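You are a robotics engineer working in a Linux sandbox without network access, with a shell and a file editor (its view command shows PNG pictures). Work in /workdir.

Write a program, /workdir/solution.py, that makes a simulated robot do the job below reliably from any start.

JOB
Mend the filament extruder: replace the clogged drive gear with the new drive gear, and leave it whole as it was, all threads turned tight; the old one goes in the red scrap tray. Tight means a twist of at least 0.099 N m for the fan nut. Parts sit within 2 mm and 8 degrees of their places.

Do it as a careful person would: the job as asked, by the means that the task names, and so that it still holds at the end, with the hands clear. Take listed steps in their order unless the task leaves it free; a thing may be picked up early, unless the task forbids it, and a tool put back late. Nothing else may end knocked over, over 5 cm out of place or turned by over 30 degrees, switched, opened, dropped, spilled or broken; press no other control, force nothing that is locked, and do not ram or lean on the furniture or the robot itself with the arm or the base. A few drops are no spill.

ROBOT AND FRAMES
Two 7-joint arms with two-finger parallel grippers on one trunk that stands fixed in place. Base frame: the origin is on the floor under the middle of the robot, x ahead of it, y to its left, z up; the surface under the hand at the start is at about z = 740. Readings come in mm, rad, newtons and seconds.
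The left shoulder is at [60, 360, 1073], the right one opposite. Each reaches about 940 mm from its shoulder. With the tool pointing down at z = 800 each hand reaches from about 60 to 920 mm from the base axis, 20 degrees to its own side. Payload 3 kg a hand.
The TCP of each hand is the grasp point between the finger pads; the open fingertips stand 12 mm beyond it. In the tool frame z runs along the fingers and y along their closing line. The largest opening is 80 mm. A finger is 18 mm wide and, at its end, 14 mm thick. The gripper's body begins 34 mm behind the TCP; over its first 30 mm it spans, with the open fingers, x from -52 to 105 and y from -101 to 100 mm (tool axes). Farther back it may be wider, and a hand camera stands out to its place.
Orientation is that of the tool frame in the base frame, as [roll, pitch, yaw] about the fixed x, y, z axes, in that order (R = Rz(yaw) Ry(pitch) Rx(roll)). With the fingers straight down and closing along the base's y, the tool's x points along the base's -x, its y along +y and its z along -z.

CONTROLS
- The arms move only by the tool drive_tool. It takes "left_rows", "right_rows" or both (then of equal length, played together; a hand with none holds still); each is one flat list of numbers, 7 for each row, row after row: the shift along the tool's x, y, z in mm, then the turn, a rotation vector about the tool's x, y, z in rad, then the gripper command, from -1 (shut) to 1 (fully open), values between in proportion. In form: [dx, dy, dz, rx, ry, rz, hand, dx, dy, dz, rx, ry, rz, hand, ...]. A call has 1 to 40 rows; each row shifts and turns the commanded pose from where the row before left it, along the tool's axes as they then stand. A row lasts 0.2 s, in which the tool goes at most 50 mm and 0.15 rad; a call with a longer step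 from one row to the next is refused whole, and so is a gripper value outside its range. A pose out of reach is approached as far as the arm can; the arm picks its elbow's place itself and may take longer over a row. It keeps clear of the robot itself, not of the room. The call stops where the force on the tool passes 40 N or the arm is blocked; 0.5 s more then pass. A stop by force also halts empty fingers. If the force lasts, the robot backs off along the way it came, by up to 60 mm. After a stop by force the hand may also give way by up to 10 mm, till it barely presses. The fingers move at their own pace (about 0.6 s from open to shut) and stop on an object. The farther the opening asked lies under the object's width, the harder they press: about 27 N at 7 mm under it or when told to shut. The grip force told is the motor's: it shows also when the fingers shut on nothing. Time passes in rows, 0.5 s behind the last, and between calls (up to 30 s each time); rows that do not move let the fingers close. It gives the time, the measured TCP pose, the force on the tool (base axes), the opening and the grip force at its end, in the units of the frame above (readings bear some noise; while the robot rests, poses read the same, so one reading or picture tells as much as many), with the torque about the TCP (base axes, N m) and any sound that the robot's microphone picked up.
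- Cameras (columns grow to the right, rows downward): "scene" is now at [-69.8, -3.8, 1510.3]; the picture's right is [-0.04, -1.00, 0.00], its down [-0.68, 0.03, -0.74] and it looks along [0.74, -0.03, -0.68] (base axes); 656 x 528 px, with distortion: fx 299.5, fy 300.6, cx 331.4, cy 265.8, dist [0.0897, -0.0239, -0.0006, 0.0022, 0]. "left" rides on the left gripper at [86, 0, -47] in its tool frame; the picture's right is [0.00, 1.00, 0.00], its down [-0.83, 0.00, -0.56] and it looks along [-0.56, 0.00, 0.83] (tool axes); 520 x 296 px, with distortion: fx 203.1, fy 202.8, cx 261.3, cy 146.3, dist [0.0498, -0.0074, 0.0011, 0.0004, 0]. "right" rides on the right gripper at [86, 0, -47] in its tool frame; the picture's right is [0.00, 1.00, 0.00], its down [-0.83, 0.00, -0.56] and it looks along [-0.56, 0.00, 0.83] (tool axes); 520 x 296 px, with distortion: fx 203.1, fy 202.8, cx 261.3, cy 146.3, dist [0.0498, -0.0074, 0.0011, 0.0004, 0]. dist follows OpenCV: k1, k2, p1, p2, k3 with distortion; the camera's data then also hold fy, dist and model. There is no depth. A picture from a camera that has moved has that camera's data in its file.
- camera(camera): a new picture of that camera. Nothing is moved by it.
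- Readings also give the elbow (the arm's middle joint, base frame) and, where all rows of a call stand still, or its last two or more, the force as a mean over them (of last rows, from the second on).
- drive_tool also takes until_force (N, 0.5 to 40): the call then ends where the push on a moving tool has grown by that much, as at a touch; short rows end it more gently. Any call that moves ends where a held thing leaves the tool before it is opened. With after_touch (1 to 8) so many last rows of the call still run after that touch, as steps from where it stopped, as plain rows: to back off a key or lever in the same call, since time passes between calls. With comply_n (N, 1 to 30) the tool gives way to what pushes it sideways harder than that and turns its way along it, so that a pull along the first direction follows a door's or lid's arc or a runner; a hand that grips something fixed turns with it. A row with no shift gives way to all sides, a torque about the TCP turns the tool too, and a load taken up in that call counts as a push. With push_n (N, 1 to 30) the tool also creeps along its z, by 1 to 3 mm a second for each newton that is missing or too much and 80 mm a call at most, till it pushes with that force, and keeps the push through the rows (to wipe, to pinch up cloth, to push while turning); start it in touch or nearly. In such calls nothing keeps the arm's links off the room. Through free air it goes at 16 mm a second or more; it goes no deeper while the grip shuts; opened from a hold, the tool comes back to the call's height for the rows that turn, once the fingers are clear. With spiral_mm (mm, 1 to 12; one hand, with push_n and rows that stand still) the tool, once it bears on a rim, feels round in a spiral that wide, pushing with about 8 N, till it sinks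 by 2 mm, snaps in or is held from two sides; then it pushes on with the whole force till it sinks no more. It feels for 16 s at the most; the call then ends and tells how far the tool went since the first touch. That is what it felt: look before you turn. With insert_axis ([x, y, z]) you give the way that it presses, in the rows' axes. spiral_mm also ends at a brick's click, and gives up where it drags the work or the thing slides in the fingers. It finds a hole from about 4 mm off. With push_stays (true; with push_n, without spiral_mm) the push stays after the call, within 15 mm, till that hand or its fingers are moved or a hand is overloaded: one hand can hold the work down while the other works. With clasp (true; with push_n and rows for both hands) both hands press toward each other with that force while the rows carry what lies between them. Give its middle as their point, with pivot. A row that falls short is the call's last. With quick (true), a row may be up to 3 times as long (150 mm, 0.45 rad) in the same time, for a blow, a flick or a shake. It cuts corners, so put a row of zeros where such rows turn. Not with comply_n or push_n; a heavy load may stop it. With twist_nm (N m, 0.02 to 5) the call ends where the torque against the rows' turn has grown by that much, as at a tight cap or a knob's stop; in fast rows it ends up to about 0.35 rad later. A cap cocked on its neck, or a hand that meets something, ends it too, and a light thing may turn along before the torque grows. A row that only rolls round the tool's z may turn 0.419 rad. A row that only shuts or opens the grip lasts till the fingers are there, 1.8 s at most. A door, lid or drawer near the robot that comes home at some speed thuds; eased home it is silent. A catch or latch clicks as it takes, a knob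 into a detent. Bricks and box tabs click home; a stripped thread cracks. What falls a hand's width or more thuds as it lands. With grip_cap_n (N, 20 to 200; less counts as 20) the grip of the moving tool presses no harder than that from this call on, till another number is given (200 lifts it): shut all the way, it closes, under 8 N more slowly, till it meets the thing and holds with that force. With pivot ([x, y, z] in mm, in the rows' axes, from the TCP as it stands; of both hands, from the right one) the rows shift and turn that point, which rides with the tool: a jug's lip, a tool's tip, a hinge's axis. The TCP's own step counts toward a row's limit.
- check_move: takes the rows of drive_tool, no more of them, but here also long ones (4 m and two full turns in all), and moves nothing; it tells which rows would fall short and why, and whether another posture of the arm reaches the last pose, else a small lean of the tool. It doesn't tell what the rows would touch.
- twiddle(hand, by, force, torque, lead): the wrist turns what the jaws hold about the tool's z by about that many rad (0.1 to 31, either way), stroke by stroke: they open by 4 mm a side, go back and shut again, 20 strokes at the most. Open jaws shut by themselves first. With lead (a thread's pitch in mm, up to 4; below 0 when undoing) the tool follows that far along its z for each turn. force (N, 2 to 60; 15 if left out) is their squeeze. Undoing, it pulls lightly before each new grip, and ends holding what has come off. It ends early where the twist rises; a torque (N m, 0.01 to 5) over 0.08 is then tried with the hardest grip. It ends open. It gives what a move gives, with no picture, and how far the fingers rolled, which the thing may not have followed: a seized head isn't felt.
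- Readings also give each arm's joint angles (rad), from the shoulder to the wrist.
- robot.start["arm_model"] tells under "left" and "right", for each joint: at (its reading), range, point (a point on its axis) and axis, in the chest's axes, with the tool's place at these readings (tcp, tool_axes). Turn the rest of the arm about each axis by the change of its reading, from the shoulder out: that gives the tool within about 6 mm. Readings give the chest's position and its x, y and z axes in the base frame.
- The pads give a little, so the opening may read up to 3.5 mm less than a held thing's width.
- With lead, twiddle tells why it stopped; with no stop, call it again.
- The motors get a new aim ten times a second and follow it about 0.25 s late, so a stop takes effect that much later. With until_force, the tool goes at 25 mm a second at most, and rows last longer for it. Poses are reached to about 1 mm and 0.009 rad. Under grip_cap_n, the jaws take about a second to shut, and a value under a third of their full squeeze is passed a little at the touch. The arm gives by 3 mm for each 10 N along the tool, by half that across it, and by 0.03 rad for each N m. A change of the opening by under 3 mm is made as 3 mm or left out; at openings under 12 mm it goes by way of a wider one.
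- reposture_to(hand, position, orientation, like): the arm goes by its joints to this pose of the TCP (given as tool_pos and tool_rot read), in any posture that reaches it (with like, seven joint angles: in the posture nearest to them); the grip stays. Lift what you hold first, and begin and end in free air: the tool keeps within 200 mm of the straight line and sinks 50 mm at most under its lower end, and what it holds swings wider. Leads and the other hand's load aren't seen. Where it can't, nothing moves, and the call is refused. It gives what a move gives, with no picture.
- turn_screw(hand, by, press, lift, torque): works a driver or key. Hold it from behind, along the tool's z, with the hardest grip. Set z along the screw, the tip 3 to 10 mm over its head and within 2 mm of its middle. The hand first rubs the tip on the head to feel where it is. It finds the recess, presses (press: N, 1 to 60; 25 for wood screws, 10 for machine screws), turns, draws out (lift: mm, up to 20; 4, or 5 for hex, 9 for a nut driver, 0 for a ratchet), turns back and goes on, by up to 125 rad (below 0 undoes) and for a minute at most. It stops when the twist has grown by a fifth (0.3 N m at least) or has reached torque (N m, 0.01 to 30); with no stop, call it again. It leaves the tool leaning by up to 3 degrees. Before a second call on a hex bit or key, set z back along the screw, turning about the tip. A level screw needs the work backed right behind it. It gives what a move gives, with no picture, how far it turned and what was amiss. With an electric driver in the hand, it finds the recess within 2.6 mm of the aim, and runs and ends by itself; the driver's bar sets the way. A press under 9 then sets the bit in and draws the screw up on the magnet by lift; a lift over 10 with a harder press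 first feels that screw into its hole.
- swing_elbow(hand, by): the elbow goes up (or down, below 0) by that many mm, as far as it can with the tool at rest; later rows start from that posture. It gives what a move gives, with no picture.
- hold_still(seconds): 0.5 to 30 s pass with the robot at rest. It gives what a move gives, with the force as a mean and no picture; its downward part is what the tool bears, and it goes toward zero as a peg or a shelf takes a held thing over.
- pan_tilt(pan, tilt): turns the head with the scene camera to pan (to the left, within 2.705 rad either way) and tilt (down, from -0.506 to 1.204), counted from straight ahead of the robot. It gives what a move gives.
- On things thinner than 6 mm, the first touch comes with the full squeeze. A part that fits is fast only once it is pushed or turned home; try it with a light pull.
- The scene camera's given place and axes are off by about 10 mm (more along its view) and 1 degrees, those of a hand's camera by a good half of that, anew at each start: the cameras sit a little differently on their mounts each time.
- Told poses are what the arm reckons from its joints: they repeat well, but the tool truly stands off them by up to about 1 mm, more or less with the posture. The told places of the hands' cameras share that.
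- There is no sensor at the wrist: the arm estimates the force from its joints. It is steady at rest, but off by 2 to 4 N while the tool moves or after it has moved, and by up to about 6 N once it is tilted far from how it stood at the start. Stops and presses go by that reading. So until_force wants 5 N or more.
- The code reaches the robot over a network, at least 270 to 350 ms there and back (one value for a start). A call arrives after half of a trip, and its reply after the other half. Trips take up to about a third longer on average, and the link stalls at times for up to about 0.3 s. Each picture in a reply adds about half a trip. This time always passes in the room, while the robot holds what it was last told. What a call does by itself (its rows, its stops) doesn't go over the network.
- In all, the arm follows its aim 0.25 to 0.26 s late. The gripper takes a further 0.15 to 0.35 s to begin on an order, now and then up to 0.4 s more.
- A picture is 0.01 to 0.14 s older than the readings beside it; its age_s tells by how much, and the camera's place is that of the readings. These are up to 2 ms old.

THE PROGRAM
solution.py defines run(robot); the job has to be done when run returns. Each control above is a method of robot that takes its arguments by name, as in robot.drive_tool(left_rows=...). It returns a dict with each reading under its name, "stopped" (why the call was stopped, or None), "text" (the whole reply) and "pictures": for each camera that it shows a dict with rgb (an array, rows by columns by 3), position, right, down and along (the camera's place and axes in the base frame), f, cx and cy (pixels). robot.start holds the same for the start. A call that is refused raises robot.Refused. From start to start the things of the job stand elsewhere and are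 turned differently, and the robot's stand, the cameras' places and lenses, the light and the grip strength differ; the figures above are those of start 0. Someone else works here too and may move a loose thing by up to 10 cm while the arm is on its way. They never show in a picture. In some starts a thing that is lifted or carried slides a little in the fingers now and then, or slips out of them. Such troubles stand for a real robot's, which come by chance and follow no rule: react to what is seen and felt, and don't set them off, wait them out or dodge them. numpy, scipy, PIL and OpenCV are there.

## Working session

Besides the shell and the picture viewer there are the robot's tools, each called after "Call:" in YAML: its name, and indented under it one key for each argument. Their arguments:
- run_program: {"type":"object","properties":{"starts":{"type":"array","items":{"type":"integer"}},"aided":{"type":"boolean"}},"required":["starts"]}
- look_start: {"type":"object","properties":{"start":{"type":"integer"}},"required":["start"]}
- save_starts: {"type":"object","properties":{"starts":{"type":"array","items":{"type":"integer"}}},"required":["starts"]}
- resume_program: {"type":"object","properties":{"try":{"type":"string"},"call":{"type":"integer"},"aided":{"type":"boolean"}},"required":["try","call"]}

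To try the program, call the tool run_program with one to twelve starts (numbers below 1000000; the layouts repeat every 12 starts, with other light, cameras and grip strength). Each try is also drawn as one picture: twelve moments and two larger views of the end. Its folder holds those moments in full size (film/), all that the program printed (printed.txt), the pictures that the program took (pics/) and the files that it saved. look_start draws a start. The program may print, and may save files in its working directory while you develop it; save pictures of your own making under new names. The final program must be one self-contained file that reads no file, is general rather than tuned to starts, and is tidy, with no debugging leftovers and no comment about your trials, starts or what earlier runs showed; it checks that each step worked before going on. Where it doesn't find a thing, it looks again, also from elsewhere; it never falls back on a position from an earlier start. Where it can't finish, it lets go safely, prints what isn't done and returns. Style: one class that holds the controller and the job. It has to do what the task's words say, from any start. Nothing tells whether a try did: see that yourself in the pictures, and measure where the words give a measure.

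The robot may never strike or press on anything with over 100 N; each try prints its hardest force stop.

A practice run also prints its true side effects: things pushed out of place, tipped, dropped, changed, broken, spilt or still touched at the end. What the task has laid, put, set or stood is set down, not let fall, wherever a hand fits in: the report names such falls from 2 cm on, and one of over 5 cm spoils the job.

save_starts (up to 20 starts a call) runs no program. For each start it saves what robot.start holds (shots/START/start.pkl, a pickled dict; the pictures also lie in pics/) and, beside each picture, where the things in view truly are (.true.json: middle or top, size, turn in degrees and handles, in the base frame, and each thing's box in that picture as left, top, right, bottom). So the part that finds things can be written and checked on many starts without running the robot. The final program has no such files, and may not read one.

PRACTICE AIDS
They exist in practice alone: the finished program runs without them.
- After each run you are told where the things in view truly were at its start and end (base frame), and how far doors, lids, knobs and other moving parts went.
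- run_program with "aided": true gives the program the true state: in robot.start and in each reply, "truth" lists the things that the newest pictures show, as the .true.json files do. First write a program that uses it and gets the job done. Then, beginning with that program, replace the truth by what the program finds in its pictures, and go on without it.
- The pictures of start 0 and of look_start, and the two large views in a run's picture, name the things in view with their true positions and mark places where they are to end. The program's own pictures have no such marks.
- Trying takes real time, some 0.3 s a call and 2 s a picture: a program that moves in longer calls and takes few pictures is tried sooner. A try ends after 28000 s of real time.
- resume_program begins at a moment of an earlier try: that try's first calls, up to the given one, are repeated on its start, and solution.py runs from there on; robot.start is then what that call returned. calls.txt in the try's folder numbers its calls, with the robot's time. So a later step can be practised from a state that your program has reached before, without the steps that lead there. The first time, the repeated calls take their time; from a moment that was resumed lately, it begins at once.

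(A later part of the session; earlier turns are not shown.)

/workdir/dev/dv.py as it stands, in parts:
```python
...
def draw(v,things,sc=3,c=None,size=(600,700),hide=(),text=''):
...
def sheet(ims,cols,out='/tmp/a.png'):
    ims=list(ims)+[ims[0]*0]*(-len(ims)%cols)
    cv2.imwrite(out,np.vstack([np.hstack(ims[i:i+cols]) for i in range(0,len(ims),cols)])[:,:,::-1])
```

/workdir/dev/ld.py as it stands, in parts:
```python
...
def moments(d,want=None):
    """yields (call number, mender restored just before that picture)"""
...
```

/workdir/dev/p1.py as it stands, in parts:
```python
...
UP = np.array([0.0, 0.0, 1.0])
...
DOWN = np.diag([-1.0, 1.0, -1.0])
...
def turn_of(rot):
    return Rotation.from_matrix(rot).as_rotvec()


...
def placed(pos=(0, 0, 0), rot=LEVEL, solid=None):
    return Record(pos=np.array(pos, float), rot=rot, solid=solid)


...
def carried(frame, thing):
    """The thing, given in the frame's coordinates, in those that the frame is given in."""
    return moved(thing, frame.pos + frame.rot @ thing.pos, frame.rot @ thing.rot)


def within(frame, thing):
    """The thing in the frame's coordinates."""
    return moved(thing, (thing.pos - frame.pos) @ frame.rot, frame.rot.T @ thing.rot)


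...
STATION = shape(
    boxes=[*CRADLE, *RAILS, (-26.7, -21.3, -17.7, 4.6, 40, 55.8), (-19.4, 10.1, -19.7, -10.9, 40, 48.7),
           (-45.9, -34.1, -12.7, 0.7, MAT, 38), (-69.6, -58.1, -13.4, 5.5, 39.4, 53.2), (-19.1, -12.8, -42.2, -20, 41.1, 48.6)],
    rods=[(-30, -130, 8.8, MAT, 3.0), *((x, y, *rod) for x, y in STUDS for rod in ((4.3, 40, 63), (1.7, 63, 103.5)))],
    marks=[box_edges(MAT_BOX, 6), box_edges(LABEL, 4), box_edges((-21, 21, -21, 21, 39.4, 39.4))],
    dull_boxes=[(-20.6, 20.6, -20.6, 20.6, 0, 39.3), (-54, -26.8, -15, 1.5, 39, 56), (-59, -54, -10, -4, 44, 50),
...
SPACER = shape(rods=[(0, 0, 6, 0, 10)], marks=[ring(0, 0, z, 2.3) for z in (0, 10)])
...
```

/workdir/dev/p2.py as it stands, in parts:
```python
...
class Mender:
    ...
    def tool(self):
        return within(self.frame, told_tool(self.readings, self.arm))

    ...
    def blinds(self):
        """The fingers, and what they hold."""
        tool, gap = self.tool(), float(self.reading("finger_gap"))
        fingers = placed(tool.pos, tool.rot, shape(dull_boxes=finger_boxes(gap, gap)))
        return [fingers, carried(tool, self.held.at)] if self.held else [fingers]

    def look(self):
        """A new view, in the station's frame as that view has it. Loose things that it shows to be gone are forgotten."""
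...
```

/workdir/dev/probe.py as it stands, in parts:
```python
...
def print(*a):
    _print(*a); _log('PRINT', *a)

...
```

```bash
cd /workdir/dev; cat > t3.py <<'E'
from ld import *
import warnings; warnings.simplefilter('ignore')
ims=[]
for d,ns in (('019_start31',(311,318,321)),('019_start41',(270,)),('019_start38',(275,282,285)),('019_start40',(258,))):
    for n,m in moments('../runs/'+d,ns):
        v=m.look(); v.rgb=m.rgb; g=m.new_gear
        t=carried(m.tool(),g.at) if m.held else g.seat
        ims.append(draw(v,[t],7,t.pos+UP*12,(380,330),hide=[placed(solid=STATION),m.blinds()[0]],text=d[-2:]+' %d'%n))
sheet(ims,4)
E
rm -f /tmp/a.png; python t3.py
```

```text
(no output)
```

View /tmp/a.png

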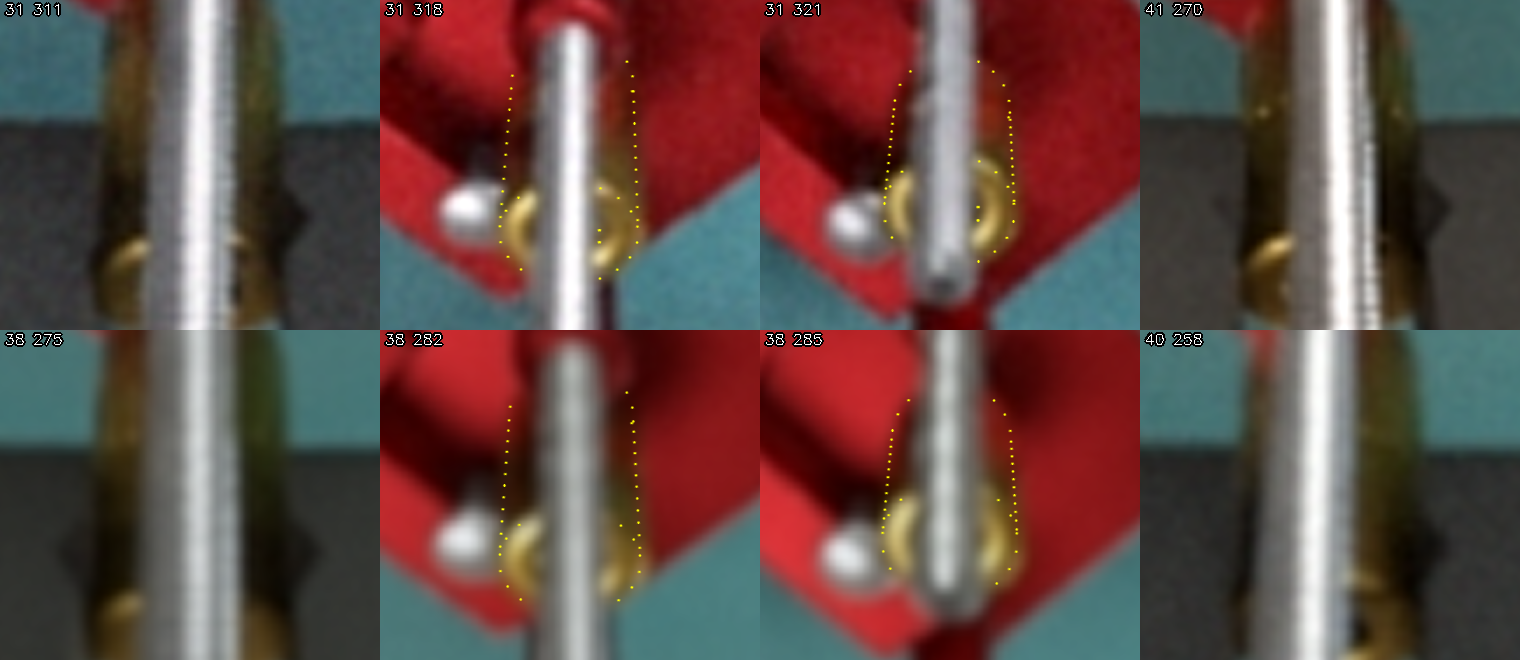

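```bash
cd /workdir/runs; awk '/INJECT clogged/,/Giving/' 019_start39/log.txt | grep -vE "^  [0-9]+ t|look" | head -12| cut -c1-200; grep -m3 "scrap tray" 019_start39/log.txt | cut -c1-200; grep "tray" 019_start39/log.txt | tail -2 | cut -c1-200; echo; grep -n "fan guard" 019_start41/log.txt | cut -c1-210 | sed -n 5,26p; echo;  awk '/INJECT heat/,/STEP put_on spacer/' 019_start32/log.txt | grep -vE "^  [0-9]+ t|look|other" | cut -c1-190 | head -70
```

```text
INJECT clogged gear at [  24.13 -108.97   84.34] lean -0.17
PRINT clogged gear: it slipped out of the fingers
STEP find clogged gear call 240 t 503.4 cpu 38
    EXAMINE clogged gear [ 31.04 -84.78   4.  ] call 254 cpu 3
      other clogged gear pos [ 18.62 -88.42   9.83] axis [ 0.6  0.8 -0. ] yaw 2.50 score 0.29 n 96 tint 0.65 TRUE d [ 20.1 -38.5   0.5] yaw -135.0 tilt 90 z [750.0, 766.0]
      other clogged gear pos [ 31.38 -71.97   9.83] axis [-0.62 -0.79  0.  ] yaw -0.67 score 0.29 n 96 tint 0.65 TRUE d [ 20.  -38.5   0.5] yaw -135.0 tilt 90 z [750.0, 766.0]
    EXAMINE clogged gear [ 0.  0. 40.] call 262 cpu 7
    recog clogged gear pos [  7.   -15.57  43.91] axis [-0.47  0.48  0.74] yaw -2.32 score 0.34 n 110 tint 0.70 TRUE d [  43.2 -108.1  -42. ] yaw -135.0 tilt 90 z [750.0, 766.0]
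      other clogged gear pos [-23.08  10.53  46.45] axis [ 0.96 -0.02  0.28] yaw 1.55 score 0.34 n 130 tint 0.97 TRUE d [  58.4 -129.   -39.8] yaw -135.0 tilt 90 z [750.0, 766.0]
      other clogged gear pos [-8.26 -9.9  47.06] axis [0.83 0.08 0.55] yaw 1.70 score 0.32 n 136 tint 0.95 TRUE d [  45.  -109.6  -43.2] yaw -135.0 tilt 90 z [750.0, 766.0]
STEP scrap clogged gear call 262 t 554.9 cpu 50
PRINT clogged gear: no hand can take it as it lies
STEP find scrap tray call 11 t 25.2 cpu 3
    EXAMINE scrap tray [  29.43 -128.56    0.  ] call 17 cpu 2
    recog scrap tray pos [  31.67 -129.13    0.01] axis [-0.  0.  1.] yaw 0.96 score 0.54 n 476 tint 0.99 TRUE d [-1.1 -0.3 -0.1] yaw -125.0 tilt 0 z [748.0, 770.0]
    recog scrap tray pos [  31.67 -129.13    0.01] axis [-0.  0.  1.] yaw 0.96 score 0.54 n 476 tint 0.99 TRUE d [-1.1 -0.3 -0.1] yaw -125.0 tilt 0 z [748.0, 770.0]
      other scrap tray pos [  29.54 -114.45   -0.01] axis [0. 0. 1.] yaw 2.50 score 0.28 n 476 tint 0.88 TRUE d [  1. -15.  -0.] yaw -125.0 tilt 0 z [748.0, 770.0]

174:    EXAMINE fan guard [ 14.8  139.28   0.  ] call 158 cpu 16
175:    recog fan guard pos [ 15.51 139.71   0.  ] axis [-0.  0.  1.] yaw -0.00 score 0.74 n 728 tint 0.97 TRUE d [ 0.4  0.7 -0.7] yaw -90.0 tilt 0 z [748.0, 753.0]
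176:      other fan guard pos [ 13.91 139.8    4.32] axis [ 0.03 -0.23  0.97] yaw 0.07 score 0.49 n 708 tint 0.97 TRUE d [ 2.   1.2 -4.9] yaw -90.0 tilt 0 z [748.0, 753.0]
177:      other fan guard pos [ 14.03 140.11   4.2 ] axis [0.06 0.2  0.98] yaw 3.06 score 0.48 n 728 tint 0.97 TRUE d [ 1.8 -0.2 -4.8] yaw -90.0 tilt 0 z [748.0, 753.0]
199:    GONE fan guard pos [ 15.51 140.77   0.01] axis [-0.  0.  1.] yaw -0.00 score 0.04 n 364 tint 0.00 TRUE d [33.4 45.3 -0.7] yaw -92.0 tilt 0 z [748.0, 753.0]
205:STEP find fan guard call 176 t 368.5 cpu 52
212:    EXAMINE fan guard [ 48.25 185.75   0.  ] call 182 cpu 14
213:    recog fan guard pos [ 49.01 186.19  -0.13] axis [-0. -0.  1.] yaw -0.04 score 0.73 n 728 tint 0.96 TRUE d [ 0.1  0.2 -0.6] yaw -92.0 tilt 0 z [748.0, 753.0]
214:      other fan guard pos [ 47.45 186.22   4.01] axis [ 0.03 -0.22  0.97] yaw 0.02 score 0.49 n 728 tint 0.96 TRUE d [ 1.6  0.7 -4.7] yaw -92.0 tilt 0 z [748.0, 753.0]
215:      other fan guard pos [ 47.64 186.3    4.04] axis [ 0.01 -0.23  0.97] yaw 0.01 score 0.49 n 728 tint 0.96 TRUE d [ 1.5  0.7 -4.7] yaw -92.0 tilt 0 z [748.0, 753.0]
557:STEP put_on fan guard call 438 t 988.9 cpu 214
558:ODD fan guard left axis [-0. -0.  1.] stance [ 49.01 186.19  13.37  -0.04   0.    -0.  ] lean -0.00 bite [ 0.  0. 11.] cost 0.00 drop 0.0 release axis z 1.00
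561:    sight fan guard pos [ 49.   186.04  -0.12] axis [-0.  0.  1.] yaw -0.04 score 0.71 n 343 tint 0.94 TRUE d [ 0.7 -0.1 -0.8] yaw -92.0 tilt 0 z [748.0, 753.0]
568:    hold fan guard d [0.02 0.1  0.1 ] score 0.67 n 317 TRUE shift [ 0.3 -0.1  0.1] tilt 0
571:ODDREL fan guard stance [ 29.32 220.25  13.77   1.18   0.    -0.  ] joints [ 0.32  0.88 -0.27  1.6   0.32  0.7   1.09]
580:    EXAMINE fan guard [ 28.46 220.21   0.  ] call 456 cpu 14
581:    recog fan guard pos [ 29.45 220.25  -0.15] axis [-0.  0.  1.] yaw 1.18 score 0.73 n 728 tint 0.96 TRUE d [ 1.  -0.3 -0.5] yaw -22.0 tilt 0 z [748.0, 753.0]
582:      other fan guard pos [ 30.12 220.55   4.66] axis [-0.3   0.15  0.94] yaw -1.93 score 0.45 n 707 tint 0.95 TRUE d [ 1.1 -0.9 -5.1] yaw -22.0 tilt 0 z [748.0, 753.0]
583:      other fan guard pos [ 27.24 221.08   4.91] axis [0.12 0.21 0.97] yaw 2.63 score 0.45 n 707 tint 0.96 TRUE d [ 2.9 -1.6 -5.4] yaw -22.0 tilt 0 z [748.0, 753.0]
584:ODD fan guard left axis [-0.  0.  1.] stance [ 29.45 220.25  13.35  -0.39  -0.     0.  ] lean 0.00 bite [-0.  0. 11.] cost 0.00 drop 0.0 release axis z 1.00
587:    sight fan guard pos [ 28.37 220.01  -0.17] axis [-0.  0.  1.] yaw 1.19 score 0.72 n 343 tint 0.96 TRUE d [ 1.5 -0.1 -1. ] yaw -22.0 tilt 0 z [748.0, 753.0]
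594:    hold fan guard d [-0.07  0.06 -0.17] score 0.65 n 315 TRUE shift [ 0.3 -0.6  0.9] tilt 0

INJECT heat sink at [  0.66  17.96 128.94] lean -0.00
PRINT heat sink: it slipped out of the fingers
STEP find heat sink call 252 t 552.6 cpu 54
    NOSEAT heat sink pos [-0.14  0.04 62.02] axis [-0.  0.  1.] yaw -0.01 score 0.13 n 152 tint 0.12 TRUE d [ 37.1  85.6 -62.7] yaw -28.0 tilt 180 z [748.0, 759.0]
    EXAMINE heat sink [32.74 81.31  0.  ] call 260 cpu 35
    recog heat sink pos [37.58 85.68 10.9 ] axis [ 0. -0. -1.] yaw 1.08 score 0.55 n 483 tint 0.99 TRUE d [-0.6 -0.8 -0.4] yaw -28.0 tilt 180 z [748.0, 759.0]
STEP scrap clogged gear call 260 t 567.7 cpu 90
    hold clogged gear d [-0.    0.08 -0.13] score 0.46 n 57 TRUE shift [ 0.3 -0.4 -0.7] tilt 0
    sight clogged gear pos [ -80.4  -199.93    0.  ] axis [0. 0. 1.] yaw -0.00 score 0.61 n 79 tint 0.99 TRUE d [-0.2 -0.5 -1. ] yaw -136.0 tilt 0 z [748.0, 769.0]
CAL right [  0.48   2.51 -11.35] [ 4.83 -6.18 -4.87] [715.92  28.94 748.41] [-0.64 -0.01 -6.79] [0.56 0.56 0.56 0.38 0.36 0.59]
    sight clogged gear pos [ -80.32 -199.66    0.01] axis [-0.  0.  1.] yaw 0.39 score 0.54 n 79 tint 0.97 TRUE d [-1.1  0.6 -1.2] yaw -136.0 tilt 0 z [748.0, 769.0]
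    sight clogged gear pos [ -80.16 -199.77    0.01] axis [0. 0. 1.] yaw 0.39 score 0.45 n 79 tint 1.00 TRUE d [-0.8  0.4 -1. ] yaw -136.0 tilt 0 z [748.0, 769.0]
    sight scrap tray pos [  78.94 -122.27   -0.02] axis [-0.  0.  1.] yaw 1.23 score 0.50 n 215 tint 0.98 TRUE d [-1.9  1.2 -0.3] yaw 70.0 tilt 0 z [748.0, 770.0]
    hold clogged gear d [-0.   -0.02 -0.26] score 0.34 n 57 TRUE shift [ 1.7 -0.4  0.2] tilt 1
    sight clogged gear pos [  79.12 -121.95    3.99] axis [0. 0. 1.] yaw 0.39 score 0.56 n 68 tint 1.00 TRUE d [-1.   0.6 -0.6] yaw -136.0 tilt 0 z [752.0, 773.0]
STEP put_on new gear call 295 t 664.6 cpu 94
ODD new gear left axis [-0.  0. -1.] stance [-60.68  74.66  16.97  -0.79  -0.3   -0.3 ] lean -0.42 bite [-4. -0.  9.] cost 2.33 drop 0.0 release axis z -0.24
    sight new gear pos [-56.68  71.11  20.78] axis [-0.  0. -1.] yaw -3.05 score 0.39 n 79 tint 0.99 TRUE d [ 0.2 -2.1 -0.8] yaw -73.0 tilt 0 z [748.0, 769.0]
    hold new gear d [-0.   -0.02  0.22] score 0.37 n 45 TRUE shift [-1.7 -0.1  0.7] tilt 76
ODDREL new gear stance [ -84.18 -111.94   18.5    -2.75    0.35   -0.84] joints [ 1.45  1.21 -0.83  1.62 -0.38  0.41 -1.3 ]
    EXAMINE new gear [ -84.89 -111.03    0.  ] call 314 cpu 4
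    recog new gear pos [ -72.04 -107.74    5.81] axis [-0.93 -0.37 -0.  ] yaw -1.19 score 0.38 n 158 tint 0.99 TRUE d [0.  0.5 0.2] yaw 113.0 tilt 90 z [745.0, 763.0]
ODD new gear left axis [-0.93 -0.37 -0.  ] stance [ -85.86 -113.28   15.86    0.38    0.16   -0.39] lean -0.42 bite [ 0. -0. 11.] cost 0.33 drop 0.0 release axis z 0.97
    sight new gear pos [ -68.99 -106.12    5.82] axis [-0.93 -0.37 -0.  ] yaw -1.19 score 0.36 n 78 tint 0.90 TRUE d [-4.2 -1.6  0.7] yaw 113.0 tilt 90 z [745.0, 763.0]
    hold new gear d [-0.01  0.   -0.91] score 0.59 n 44 TRUE shift [ 3.7  0.  -2.2] tilt 14
ODDREL new gear stance [-16.73 117.36  17.71   1.18  -0.84   0.35] joints [ 0.45  1.09 -0.47  1.35  1.29  1.48  0.66]
    EXAMINE new gear [-17.71 111.43   0.  ] call 332 cpu 4
    recog new gear pos [-18.92 111.76   0.  ] axis [-0.  0.  1.] yaw 0.00 score 0.56 n 158 tint 0.91 TRUE d [-0.7 -0.6 -0.5] yaw -146.0 tilt 0 z [748.0, 769.0]
    sight new gear pos [-18.65 112.     0.  ] axis [0. 0. 1.] yaw -0.00 score 0.58 n 79 tint 0.92 TRUE d [-1.  -0.1 -0.4] yaw -146.0 tilt 0 z [748.0, 769.0]
    sight new gear pos [-18.99 111.48   0.01] axis [0. 0. 1.] yaw -0.00 score 0.44 n 79 tint 0.99 TRUE d [-0.9  0.1 -0.5] yaw -146.0 tilt 0 z [748.0, 769.0]
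    hold new gear d [-0.01 -0.06 -0.72] score 0.35 n 22 TRUE shift [ 0.1 -0.4 -0.6] tilt 1
    seat new gear pos [ 0.26  0.3  39.87] axis [0. 0. 1.] yaw 0.79 score 0.34 n 41 tint 0.29 TRUE d [-0.6 -0.5 -0.5] yaw -103.0 tilt 0 z [788.0, 809.0]
STEP put_on heat sink call 349 t 783.5 cpu 106
ODD heat sink left axis [ 0. -0. -1.] stance [37.58 85.68 14.4  -2.06 -0.   -0.  ] lean 0.00 bite [-0.  0.  9.] cost 4.00 drop 0.0 release axis z -1.00
    sight heat sink pos [37.76 85.9  10.96] axis [ 0. -0. -1.] yaw 1.08 score 0.60 n 225 tint 0.96 TRUE d [-0.3  0.1 -0.4] yaw -28.0 tilt 180 z [748.0, 759.0]
    hold heat sink d [ 0.02  0.3  -0.14] score 0.43 n 199 TRUE shift [ 0.2 -0.  -0. ] tilt 179
ODDREL heat sink stance [  0.05 139.6   14.65   1.18   0.01   0.  ] joints [ 0.95  1.1  -0.81  1.57  0.95  0.91  0.97]
    EXAMINE heat sink [ -5.05 136.21   0.  ] call 367 cpu 34
    recog heat sink pos [  0.28 139.29  11.04] axis [ 0.  0. -1.] yaw 1.18 score 0.55 n 485 tint 0.99 TRUE d [ 0.1  0.1 -0.6] yaw 157.0 tilt 180 z [748.0, 759.0]
ODD heat sink left axis [ 0.  0. -1.] stance [  5.88 152.82  18.06   1.18  -0.79   0.33] lean 0.85 bite [ 0.26  0.   19.26] cost 2.18 drop 0.7 release axis z -0.09
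    sight heat sink pos [  0.24 139.43  11.08] axis [ 0.  0. -1.] yaw 1.18 score 0.70 n 192 tint 1.00 TRUE d [ 0.1  0.1 -0.3] yaw 157.0 tilt 180 z [748.0, 759.0]
    hold heat sink d [-0.    0.24 -0.24] score 0.39 n 169 TRUE shift [ 0.6  0.3 -0.1] tilt 95
ODDREL heat sink stance [-11.42 139.61  36.41  -0.01  -0.    -0.64] joints [ 0.97  0.96 -0.56  1.76  1.84  0.04 -1.1 ]
    EXAMINE heat sink [ 28.36 144.83   0.  ] call 385 cpu 33
    EXAMINE heat sink [ -8.52 123.83   0.  ] call 389 cpu 32
    EXAMINE heat sink [ 23.94 144.36   0.  ] call 395 cpu 37
    EXAMINE heat sink [ 14.99 150.59   0.  ] call 401 cpu 36
    recog heat sink pos [ -0.93 140.32  19.71] axis [0.96 0.01 0.28] yaw -3.12 score 0.31 n 418 tint 0.52 TRUE d [-5.8 -1.  -1.6] yaw 90.0 tilt 90 z [748.0, 788.0]
ODD heat sink left axis [0.96 0.01 0.28] stance [ 12.48 140.41  29.68  -3.13  -0.     0.42] lean -0.42 bite [-4.  0. 11.] cost 0.11 drop 0.1 release axis z 1.00
    NOSIGHT heat sink pos [ -4.57 140.5   19.68] axis [0.96 0.01 0.28] yaw -3.12 score 0.29 n 181 tint 0.99 TRUE d [-2.1 -0.5 -1.3] yaw 90.0 tilt 90 z [748.0, 788.0]
PRINT heat sink: the heat sink is not where it was
STEP find heat sink call 404 t 1046.8 cpu 283
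    EXAMINE heat sink [ 25.64 142.35   0.  ] call 410 cpu 34
    EXAMINE heat sink [ 176.55 -288.44   -8.  ] call 416 cpu 8
    EXAMINE heat sink [ 25.03 141.69   0.  ] call 420 cpu 34
    EXAMINE heat sink [ 15.59 151.96   0.  ] call 426 cpu 33
    EXAMINE heat sink [-180.53  236.12   -8.  ] call 432 cpu 34
    EXAMINE heat sink [  5.09 127.13   0.  ] call 436 cpu 35
    EXAMINE heat sink [-181.23  224.36   -8.  ] call 444 cpu 36
    EXAMINE heat sink [  5.38 152.58   0.  ] call 448 cpu 37
    EXAMINE heat sink [-187.19  215.45   -8.  ] call 454 cpu 33
    EXAMINE heat sink [ 0.  0. 40.] call 458 cpu 55
PRINT heat sink: the heat sink is nowhere to be seen
STEP find heat sink call 459 t 1455.5 cpu 625
    EXAMINE heat sink [ 26.53 144.7    0.  ] call 465 cpu 32
    EXAMINE heat sink [ -8.93 124.79   0.  ] call 469 cpu 32
    EXAMINE heat sink [ 24.62 142.95   0.  ] call 475 cpu 33
    EXAMINE heat sink [-10.46 123.66   0.  ] call 479 cpu 32
    EXAMINE heat sink [ 15.16 150.87   0.  ] call 485 cpu 32
    EXAMINE heat sink [-180.06  236.52   -8.  ] call 491 cpu 28
```

```bash
cd /workdir/runs; awk '/INJECT spacer/,/STEP take_off heat/' 019_start33/log.txt | grep -vE "^  [0-9]+ t|look|other" | cut -c1-190 | head -14; echo;  grep -B32 -A22 -m1 "PRINT spacer: it did not" 019_start34/log.txt | cut -c1-190 | grep -v "other"; cat /tmp/rec1.txt | grep -v Warn | cut -c1-200
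```

```text
INJECT spacer at [  0.63 105.88  39.32] lean -0.00
PRINT spacer: it slipped out of the fingers
STEP find spacer call 190 t 387.1 cpu 19
    EXAMINE spacer [  1.63 106.78   0.  ] call 196 cpu 3
    recog spacer pos [  0.73 104.73   3.2 ] axis [-0.04 -0.02  1.  ] yaw -2.28 score 0.62 n 118 tint 1.00 TRUE d [ 1.1 -1.5 -3.7] yaw -91.0 tilt 0 z [748.0, 758.0]
STEP take_off spacer call 196 t 398.9 cpu 22
    SLID spacer d [-0.    0.01 -0.8 ] score 0.09 n 30 TRUE shift [-3.8 -0.3  0.3] tilt 0
    NOSIGHT spacer pos [ 10.81 156.87  -0.  ] axis [-0.  0.  1.] yaw -0.00 score 0.24 n 60 tint 0.96 TRUE d [-2.2 -1.9 -0.3] yaw -88.0 tilt 0 z [748.0, 758.0]
PRINT spacer: the spacer is not where it was
STEP find spacer call 211 t 427.3 cpu 23
    EXAMINE spacer [ 10.35 158.37   0.  ] call 217 cpu 3
    recog spacer pos [ 10.9  157.15   0.04] axis [ 0. -0.  1.] yaw -0.00 score 0.70 n 118 tint 1.00 TRUE d [-0.8 -2.2 -0.6] yaw -88.0 tilt 0 z [748.0, 758.0]
STEP take_off heat sink call 217 t 439.1 cpu 26

    hold heat sink d [ 0.    0.21 -0.1 ] score 0.53 n 164 TRUE shift [-0.2  0.1 -0.2] tilt 0
  335 t717 put_on.slide_on.go l [664.3, 30.4, 869.0] F [-1.4, -0.7, 1.3] g 39.5 22.6 q7 -0.824 
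  336 t719 put_on.slide_on.go l [663.5, 30.1, 861.6] F [-1.4, -1.7, 1.7] g 39.5 22.6 q7 -0.82 
  337 t722 put_on.slide_on.go l [663.3, 29.7, 828.0] F [-1.7, -2.1, 1.8] g 39.5 23.2 q7 -0.806 
  338 t724 put_on.slide_on.go l [663.5, 29.8, 824.4] F [-1.2, -2.2, 2.1] g 39.5 23.2 q7 -0.798 
  339 t725 let_go.let_go.set_fingers l [663.6, 30.7, 824.7] F [-1.1, -2.5, 1.7] g 52.5 0.0 q7 -0.799 
  340 t727 put_on.inspect.go l [663.9, 29.8, 874.0] F [-1.3, -0.4, 0.0] g 52.5 0.1 q7 -0.82 
    341 look [ 0.74 -0.11 -0.19] [ 0.91  0.13 -0.9 ] score 0.62 n 679
    seat heat sink pos [-0.15  0.02 63.1 ] axis [-0.  0.  1.] yaw 0.00 score 0.60 n 146 tint 1.00 TRUE d [ 0.4  0.3 -0.4] yaw -90.0 tilt 0 z [811.0, 822.0]
STEP put_on spacer call 341 t 726.7 cpu 130
  342 t732 pick.approach.travel l [646.4, 211.5, 792.0] F [-2.3, -1.7, 1.8] g 24.5 0.0 q7 -0.995 
    343 look [-2.46  0.39  0.08] [ 0.07 -3.73 -2.85] score 0.71 n 308
    sight spacer pos [-16.54 180.08  -0.01] axis [0. 0. 1.] yaw -0.00 score 0.62 n 60 tint 1.00 TRUE d [-0.  -0.5 -0.1] yaw -90.0 tilt 0 z [748.0, 758.0]
  344 t734 pick.approach.go l [646.8, 210.2, 775.5] F [-1.6, -1.0, 3.2] g 24.5 0.1 q7 -0.981 
  345 t735 pick.approach.go l [647.8, 211.4, 761.8] F [-1.7, -1.6, 2.6] g 24.5 0.0 q7 -0.967 
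    346 look [-0.84 -0.48 -0.1 ] [-0.56 -1.1   1.98] score 0.41 n 59
    sight spacer pos [-17.18 181.48  -0.01] axis [0. 0. 1.] yaw -0.00 score 0.55 n 60 tint 1.00 TRUE d [-0.1 -1.   0.2] yaw -90.0 tilt 0 z [748.0, 758.0]
  347 t737 pick.grasp.set_fingers l [647.9, 210.9, 761.5] F [-1.5, -1.5, 1.9] g 11.2 22.8 q7 -0.97 
  348 t739 pick.pick.go l [647.5, 210.4, 786.4] F [-2.4, -0.1, -0.1] g 11.2 23.6 q7 -0.99 
  349 t742 put_on.slide_on.travel l [676.5, 13.8, 875.6] F [-2.4, -0.4, 0.1] g 11.2 22.9 q7 -0.831 
  350 t744 put_on.slide_on.go l [678.6, 14.1, 872.2] F [-2.2, -1.2, 2.0] g 11.2 23.2 q7 -0.833 
    351 look [ 0.98  0.2  -0.2 ] [1.44 1.76 0.85] score 0.59 n 557
    SLID spacer d [0.   0.01 0.72] score 0.11 n 30 TRUE shift [-0.2  0.4 -1.5] tilt 0
  352 t748 put_on.set_down.travel l [645.9, 209.5, 786.9] F [-1.5, -0.5, 1.3] g 11.2 23.1 q7 -0.986 
    353 look [-2.59  0.01 -0.01] [-2.51 -0.29 -8.87] score 0.58 n 280
    SLID spacer d [0.   0.   0.69] score 0.11 n 30 TRUE shift [-0.6  0.1 -0.8] tilt 0
  354 t750 put_on.set_down.go l [645.2, 210.7, 769.6] F [-1.0, -0.9, 2.6] g 11.2 22.9 q7 -0.991 
  355 t752 put_on.set_down.go l [645.4, 209.8, 761.2] F [-1.1, -1.3, 2.8] g 11.2 22.8 q7 -0.977 
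  356 t753 let_go.let_go.set_fingers l [645.4, 209.8, 761.3] F [-1.1, -1.4, 2.7] g 24.2 0.0 q7 -0.977 
  357 t755 put_on.set_down.go l [645.1, 209.9, 791.4] F [-0.9, -0.9, -0.7] g 24.2 0.1 q7 -1.0 
    358 look [-2.55 -0.13 -0.02] [-2.32  0.12 -8.51] score 0.60 n 308
    sight spacer pos [-19.34 179.35   0.  ] axis [0. 0. 1.] yaw -0.00 score 0.64 n 60 tint 1.00 TRUE d [0.5 0.5 0.4] yaw -89.0 tilt 0 z [748.0, 758.0]
PRINT spacer: it did not go on as it was held
  359 t757 _run_code.take_stock.go l [645.0, 210.1, 801.7] F [-1.6, -0.2, -1.9] g 24.2 0.0 q7 -1.009 
  360 t761 take_stock.face.travel l [581.7, 172.0, 948.9] F [1.2, -0.9, 0.9] g 79.8 0.0 q7 0.394 
    361 look [-2.09 -0.96 -0.4 ] [0.07 1.3  0.58] score 0.61 n 1384
  362 t766 take_stock.face.travel l [578.6, -89.8, 949.6] F [-1.8, -0.5, 0.4] g 79.8 0.1 q7 0.874 
    363 look [ 1.86 -0.95  0.24] [0.14 0.47 1.1 ] score 0.55 n 1314
STEP put_on spacer call 363 t 765.5 cpu 131
  364 t770 pick.approach.travel l [648.0, 208.2, 792.2] F [-2.0, -1.6, 1.7] g 23.7 0.0 q7 -0.583 
    365 look [-2.53  1.08  0.05] [ -3.92  -0.52 -10.37] score 0.61 n 320
    sight spacer pos [-19.19 179.14   0.  ] axis [-0.  0.  1.] yaw 0.39 score 0.64 n 60 tint 1.00 TRUE d [0.2 0.4 0.6] yaw -89.0 tilt 0 z [748.0, 758.0]
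  366 t773 pick.approach.go l [645.4, 209.8, 775.2] F [-1.0, -1.4, 1.7] g 23.7 0.1 q7 -0.578 
  367 t774 pick.approach.go l [646.2, 209.1, 761.0] F [-2.4, -0.8, 3.2] g 23.7 0.0 q7 -0.576 
    368 look [-0.56 -0.04  0.2 ] [0.65 0.64 0.26] score 0.37 n 31
    NOSIGHT spacer pos [-18.32 178.59   0.01] axis [-0.  0.  1.] yaw 0.39 score 0.25 n 60 tint 0.97 TRUE d [-0.7  2.3 -0.4] yaw -89.0 tilt 0 z [748.0, 758.0]
PRINT spacer: the spacer is not where it was
  369 t776 _run_code.take_stock.go l [645.9, 209.0, 773.3] F [-1.6, -1.6, 0.6] g 23.7 0.0 q7 -0.585 
STEP find spacer call 369 t 776.2 cpu 132
  370 t778 sweep.face.travel l [645.6, 209.1, 786.3] F [-1.7, -1.5, 0.2] g 23.7 0.1 q7 -0.595 
  371 t781 sweep.face.travel l [609.2, 209.0, 883.7] F [-1.0, -2.0, 0.5] g 80.0 0.1 q7 0.414 
    372 look [-2.07  0.73  0.05] [ 0.96  0.38 -1.08] score 0.62 n 1165
  373 t785 examine.face.travel l [654.2, 193.7, 801.9] F [-1.6, -0.7, 1.2] g 80.0 0.0 q7 -0.445 
    374 look [-1.17  0.01  0.12] [-3.05 -1.3  -0.27] score 0.65 n 387
  375 t789 examine.face.travel l [661.4, 219.6, 800.8] F [-2.2, -1.0, 1.2] g 80.0 0.1 q7 0.911 
019_start32 17 scrap tray TRUE tilt 0 off 6 | tilt 0 axis [-0.  0.] w 1.23 sc 0.53 tint 1.00 d [-0.  0.  0.]
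019_start32 23 new gear TRUE tilt 0 off 1 | tilt 180 axis [-0.  0.] w 1.13 sc 0.58 tint 0.79 d [-0. -0. -0.] rough 0.043 0.024 | 32: w0.82 s0.47 t0.73 | 29: w0.77 s0.45 t0.64
019_start32 158 fan nut TRUE tilt 90 off 1 | tilt 90 axis [ 0.45 -0.89] w 1.05 sc 0.39 tint 0.99 d [ 1. -0.  0.] | 0: w0.91 s0.29 t0.97 | 11: w0.91 s0.34 t0.97
019_start32 196 fan TRUE tilt 0 off 2 | tilt 0 axis [ 0. -0.] w 1.33 sc 0.63 tint 1.00 d [-0.  0.  0.] hub 1.38 | 180: w1.16 s0.47 t1.00 | 180: w1.16 s0.47 t1.00
019_start32 212 fan nut TRUE tilt 90 off 13 | tilt 89 axis [-0.9  -0.44] w 1.14 sc 0.50 tint 1.00 d [ 0. -0. -1.] | 34: w0.97 s0.38 t0.99 | 19: w0.97 s0.39 t0.98
```

```bash
cd /workdir/dev; grep -B3 "SLID" ../runs/019_start33/log.txt | cut -c1-150; grep -h "SLID" ../runs/01[459]*/log.txt | cut -c1-120; cat > t3.py <<'E'
from ld import *
import warnings; warnings.simplefilter('ignore')
ims=[]
for d,ns in (('019_start34',(351,353,368)),):
    for n,m in moments('../runs/'+d,ns):
        v=m.look(); v.rgb=m.rgb; g=m.held or m.stack[5]
        t=carried(m.tool(),g.at) if m.held else g.at or placed((-18.3,178.6,0),solid=SPACER)
        ims.append(draw(v,[t],7,t.pos+UP*5,(380,330),hide=[m.blinds()[0]],text=d[-2:]+' %d'%n))
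for d,ns in (('019_start32',(21,23)),('019_start31',(21,23))):
    for n,m in moments('../runs/'+d,ns):
        v=m.look(); v.rgb=m.rgb; T=[x for x in m.truth if 'new' in x['name']][0]; c=within(m.frame,placed(T['centre'])).pos
        ims.append(draw(v,[],7,c,(380,330),text=d[-2:]+' %d'%n))
sheet(ims,4)
E
rm -f /tmp/a.png; python t3.py
```

```text
  143 t308 fetch.unscrew.go l [731.3, 112.4, 877.6] F [-1.7, 0.0, -0.2] g 15.1 25.0 q7 1.436 
  144 t313 take_off.set_down.travel l [684.9, 348.6, 790.5] F [1.5, -0.6, 1.3] g 15.1 24.5 q7 -1.295 
    145 look [ 1.39 -0.11  0.16] [0.41 1.65 3.71] score 0.47 n 380
    SLID fan nut d [-0.   -0.01 -0.19] score 0.22 n 58 TRUE shift [-0.7  0.1  1.6] tilt 1
--
  171 t356 pick.pick.go l [716.1, 131.2, 876.0] F [-0.7, -0.2, 1.0] g 39.2 24.4 q7 -1.049 
  172 t359 take_off.set_down.travel l [665.6, 291.4, 786.6] F [-0.6, -0.7, 1.9] g 39.2 24.8 q7 -1.194 
    173 look [ 0.85 -3.75 -0.04] [ 0.07 -1.68  1.22] score 0.73 n 246
    SLID fan d [ 0.01 -0.04 -0.41] score 0.23 n 251 TRUE shift [-2.   0.4  0.3] tilt 0
--
  203 t415 pick.pick.go l [732.7, 114.4, 877.0] F [0.1, -1.4, -0.8] g 11.2 24.5 q7 -1.033 
  204 t418 take_off.set_down.travel l [726.3, 289.1, 786.1] F [-2.5, 0.3, 2.1] g 11.2 25.3 q7 -1.248 
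    205 look [ 0.4  -1.71  0.23] [ 0.26 -7.    1.21] score 0.60 n 472
    SLID spacer d [-0.    0.01 -0.8 ] score 0.09 n 30 TRUE shift [-3.8 -0.3  0.3] tilt 0
    SLID firm fan nut d [-0.01 -0.1  -0.04] turn [-0. -0.  0.] score 0.16 n 58 TRUE d [-0.7 -1.1  0.9] yaw 73.0 tilt 0 z
    SLID slid fan nut d [-3.65  0.33  0.78] turn [ 0. -0. -0.] score 0.48 n 61 TRUE d [-1.5 -4.6  1.7] yaw 73.0 tilt 0 z
    SLID firm fan nut d [0.09 0.09 0.11] turn [ 0. -0. -0.] score 0.23 n 61 TRUE d [-0.7  4.2  2.1] yaw -86.0 tilt 1 z [
    SLID slid fan nut d [ 5.56 -0.32 -1.75] turn [-0.    0.01  0.  ] score 0.47 n 58 TRUE d [-0.3 -1.2  0.2] yaw -86.0 t
    SLID firm fan nut d [-0.06 -0.02 -0.14] turn [-0.  0.  0.] score 0.23 n 58 TRUE d [-0.1  0.5  0.3] yaw 19.0 tilt 1 z
    SLID slid fan nut d [-2.81  0.34  0.18] turn [ 0.   -0.02  0.  ] score 0.53 n 61 TRUE d [-0.6 -2.1  0.6] yaw 19.0 ti
    SLID firm fan nut d [ 0.09 -0.01  0.19] turn [-0. -0. -0.] score 0.19 n 58 TRUE d [0.9 1.4 0.6] yaw 18.0 tilt 0 z [8
    SLID slid fan nut d [-3.23  0.25  0.3 ] turn [ 0.   -0.01  0.  ] score 0.57 n 61 TRUE d [ 0.1 -1.7  0.8] yaw 18.0 ti
    SLID fan nut d [-0.   -0.01 -0.19] score 0.22 n 58 TRUE shift [-0.7  0.1  1.6] tilt 1
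    SLID fan d [ 0.01 -0.04 -0.41] score 0.23 n 251 TRUE shift [-2.   0.4  0.3] tilt 0
    SLID spacer d [-0.    0.01 -0.8 ] score 0.09 n 30 TRUE shift [-3.8 -0.3  0.3] tilt 0
    SLID spacer d [0.   0.01 0.72] score 0.11 n 30 TRUE shift [-0.2  0.4 -1.5] tilt 0
    SLID spacer d [0.   0.   0.69] score 0.11 n 30 TRUE shift [-0.6  0.1 -0.8] tilt 0
    SLID fan nut d [-0.    0.05 -0.69] score 0.06 n 56 TRUE shift [-0.1  0.1 -0.2] tilt 1
    SLID heat sink d [-0.    0.12  0.12] score 0.14 n 161 TRUE shift [-5.8 -0.3  3.7] tilt 109
    SLID new gear d [0.   0.03 0.15] score 0.23 n 16 TRUE shift [-1.   0.8 -0.1] tilt 0
    SLID new gear d [-0.    0.04 -0.09] score 0.19 n 25 TRUE shift [ 0.8 -0.  -0.5] tilt 0
    SLID heat sink d [-0.01  0.13 -0.16] score 0.21 n 164 TRUE shift [ 0.5  0.5 -0.1] tilt 1
```

View /tmp/a.png

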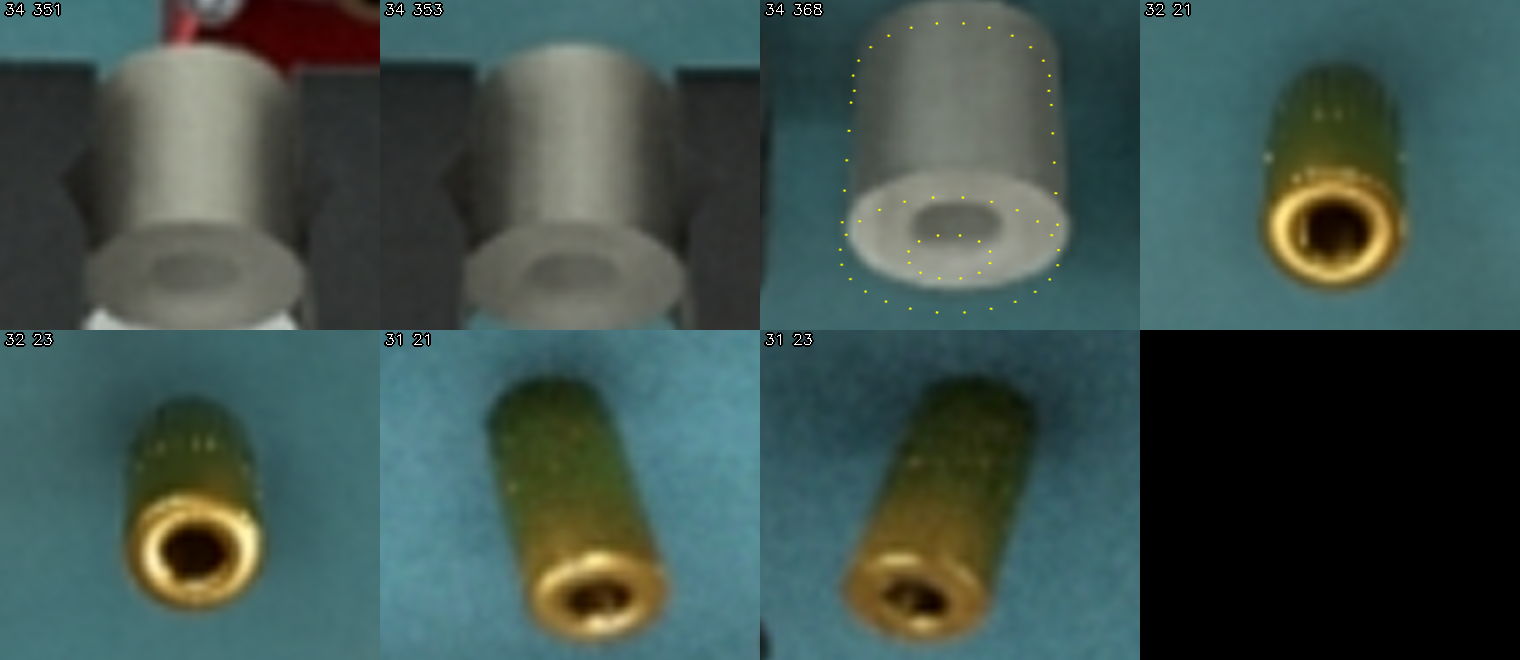

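```bash
cd /workdir/dev; cat > t3.py <<'E'
from ld import *
import warnings; warnings.simplefilter('ignore')
np.set_printoptions(precision=2,suppress=True,linewidth=200)
ims=[]
for d,ns in (('019_start34',(343,346,351,353)),('019_start42',None)):
    L=open('../runs/'+d+'/log.txt').read().split('\n')
    if ns is None: ns=[int(L[i-1].split()[0]) for i,l in enumerate(L) if 'SLID' in l]+[0]
    for n,m in moments('../runs/'+d,ns):
        v=m.look(); v.rgb=m.rgb; g=m.held or m.stack[5]
        t=carried(m.tool(),g.at) if m.held else g.at
        if m.held: v.blinds.pop()
        print(n,within(m.tool(),t).pos, m.tool().pos, turn_of(m.tool().rot@DOWN))
        ims.append(draw(v,[t],7 if g.round else 2.5,t.pos+UP*5,(380,330),text=d[-2:]+' %d'%n))
sheet(ims,4)
E
rm -f /tmp/a.png; python t3.py; grep -l "SLID heat sink d \[-0.01" ../runs/019*/log.txt
```

```text
343 [-0.5  -2.52 43.94] [-17.01 181.07  43.92] [-0.    0.   -1.57]
346 [-1.88 -0.16 13.97] [-16.5  181.91  13.97] [ 0.01 -0.   -1.57]
351 [ 0.08 -0.   13.67] [ 14.22 -15.52 124.45] [-0.   -0.   -1.57]
353 [ 0.08 -0.   13.67] [-19.   179.13  39.31] [ 0.    0.   -1.56]
246 [-0.73 -0.   24.73] [-1.4   1.37 90.07] [ 0.   -0.   -0.78]
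282 [-11.8   -0.     8.23] [-32.43 115.99  42.02] [-0.04 -0.21 -0.4 ]
../runs/019_start42/log.txt
```

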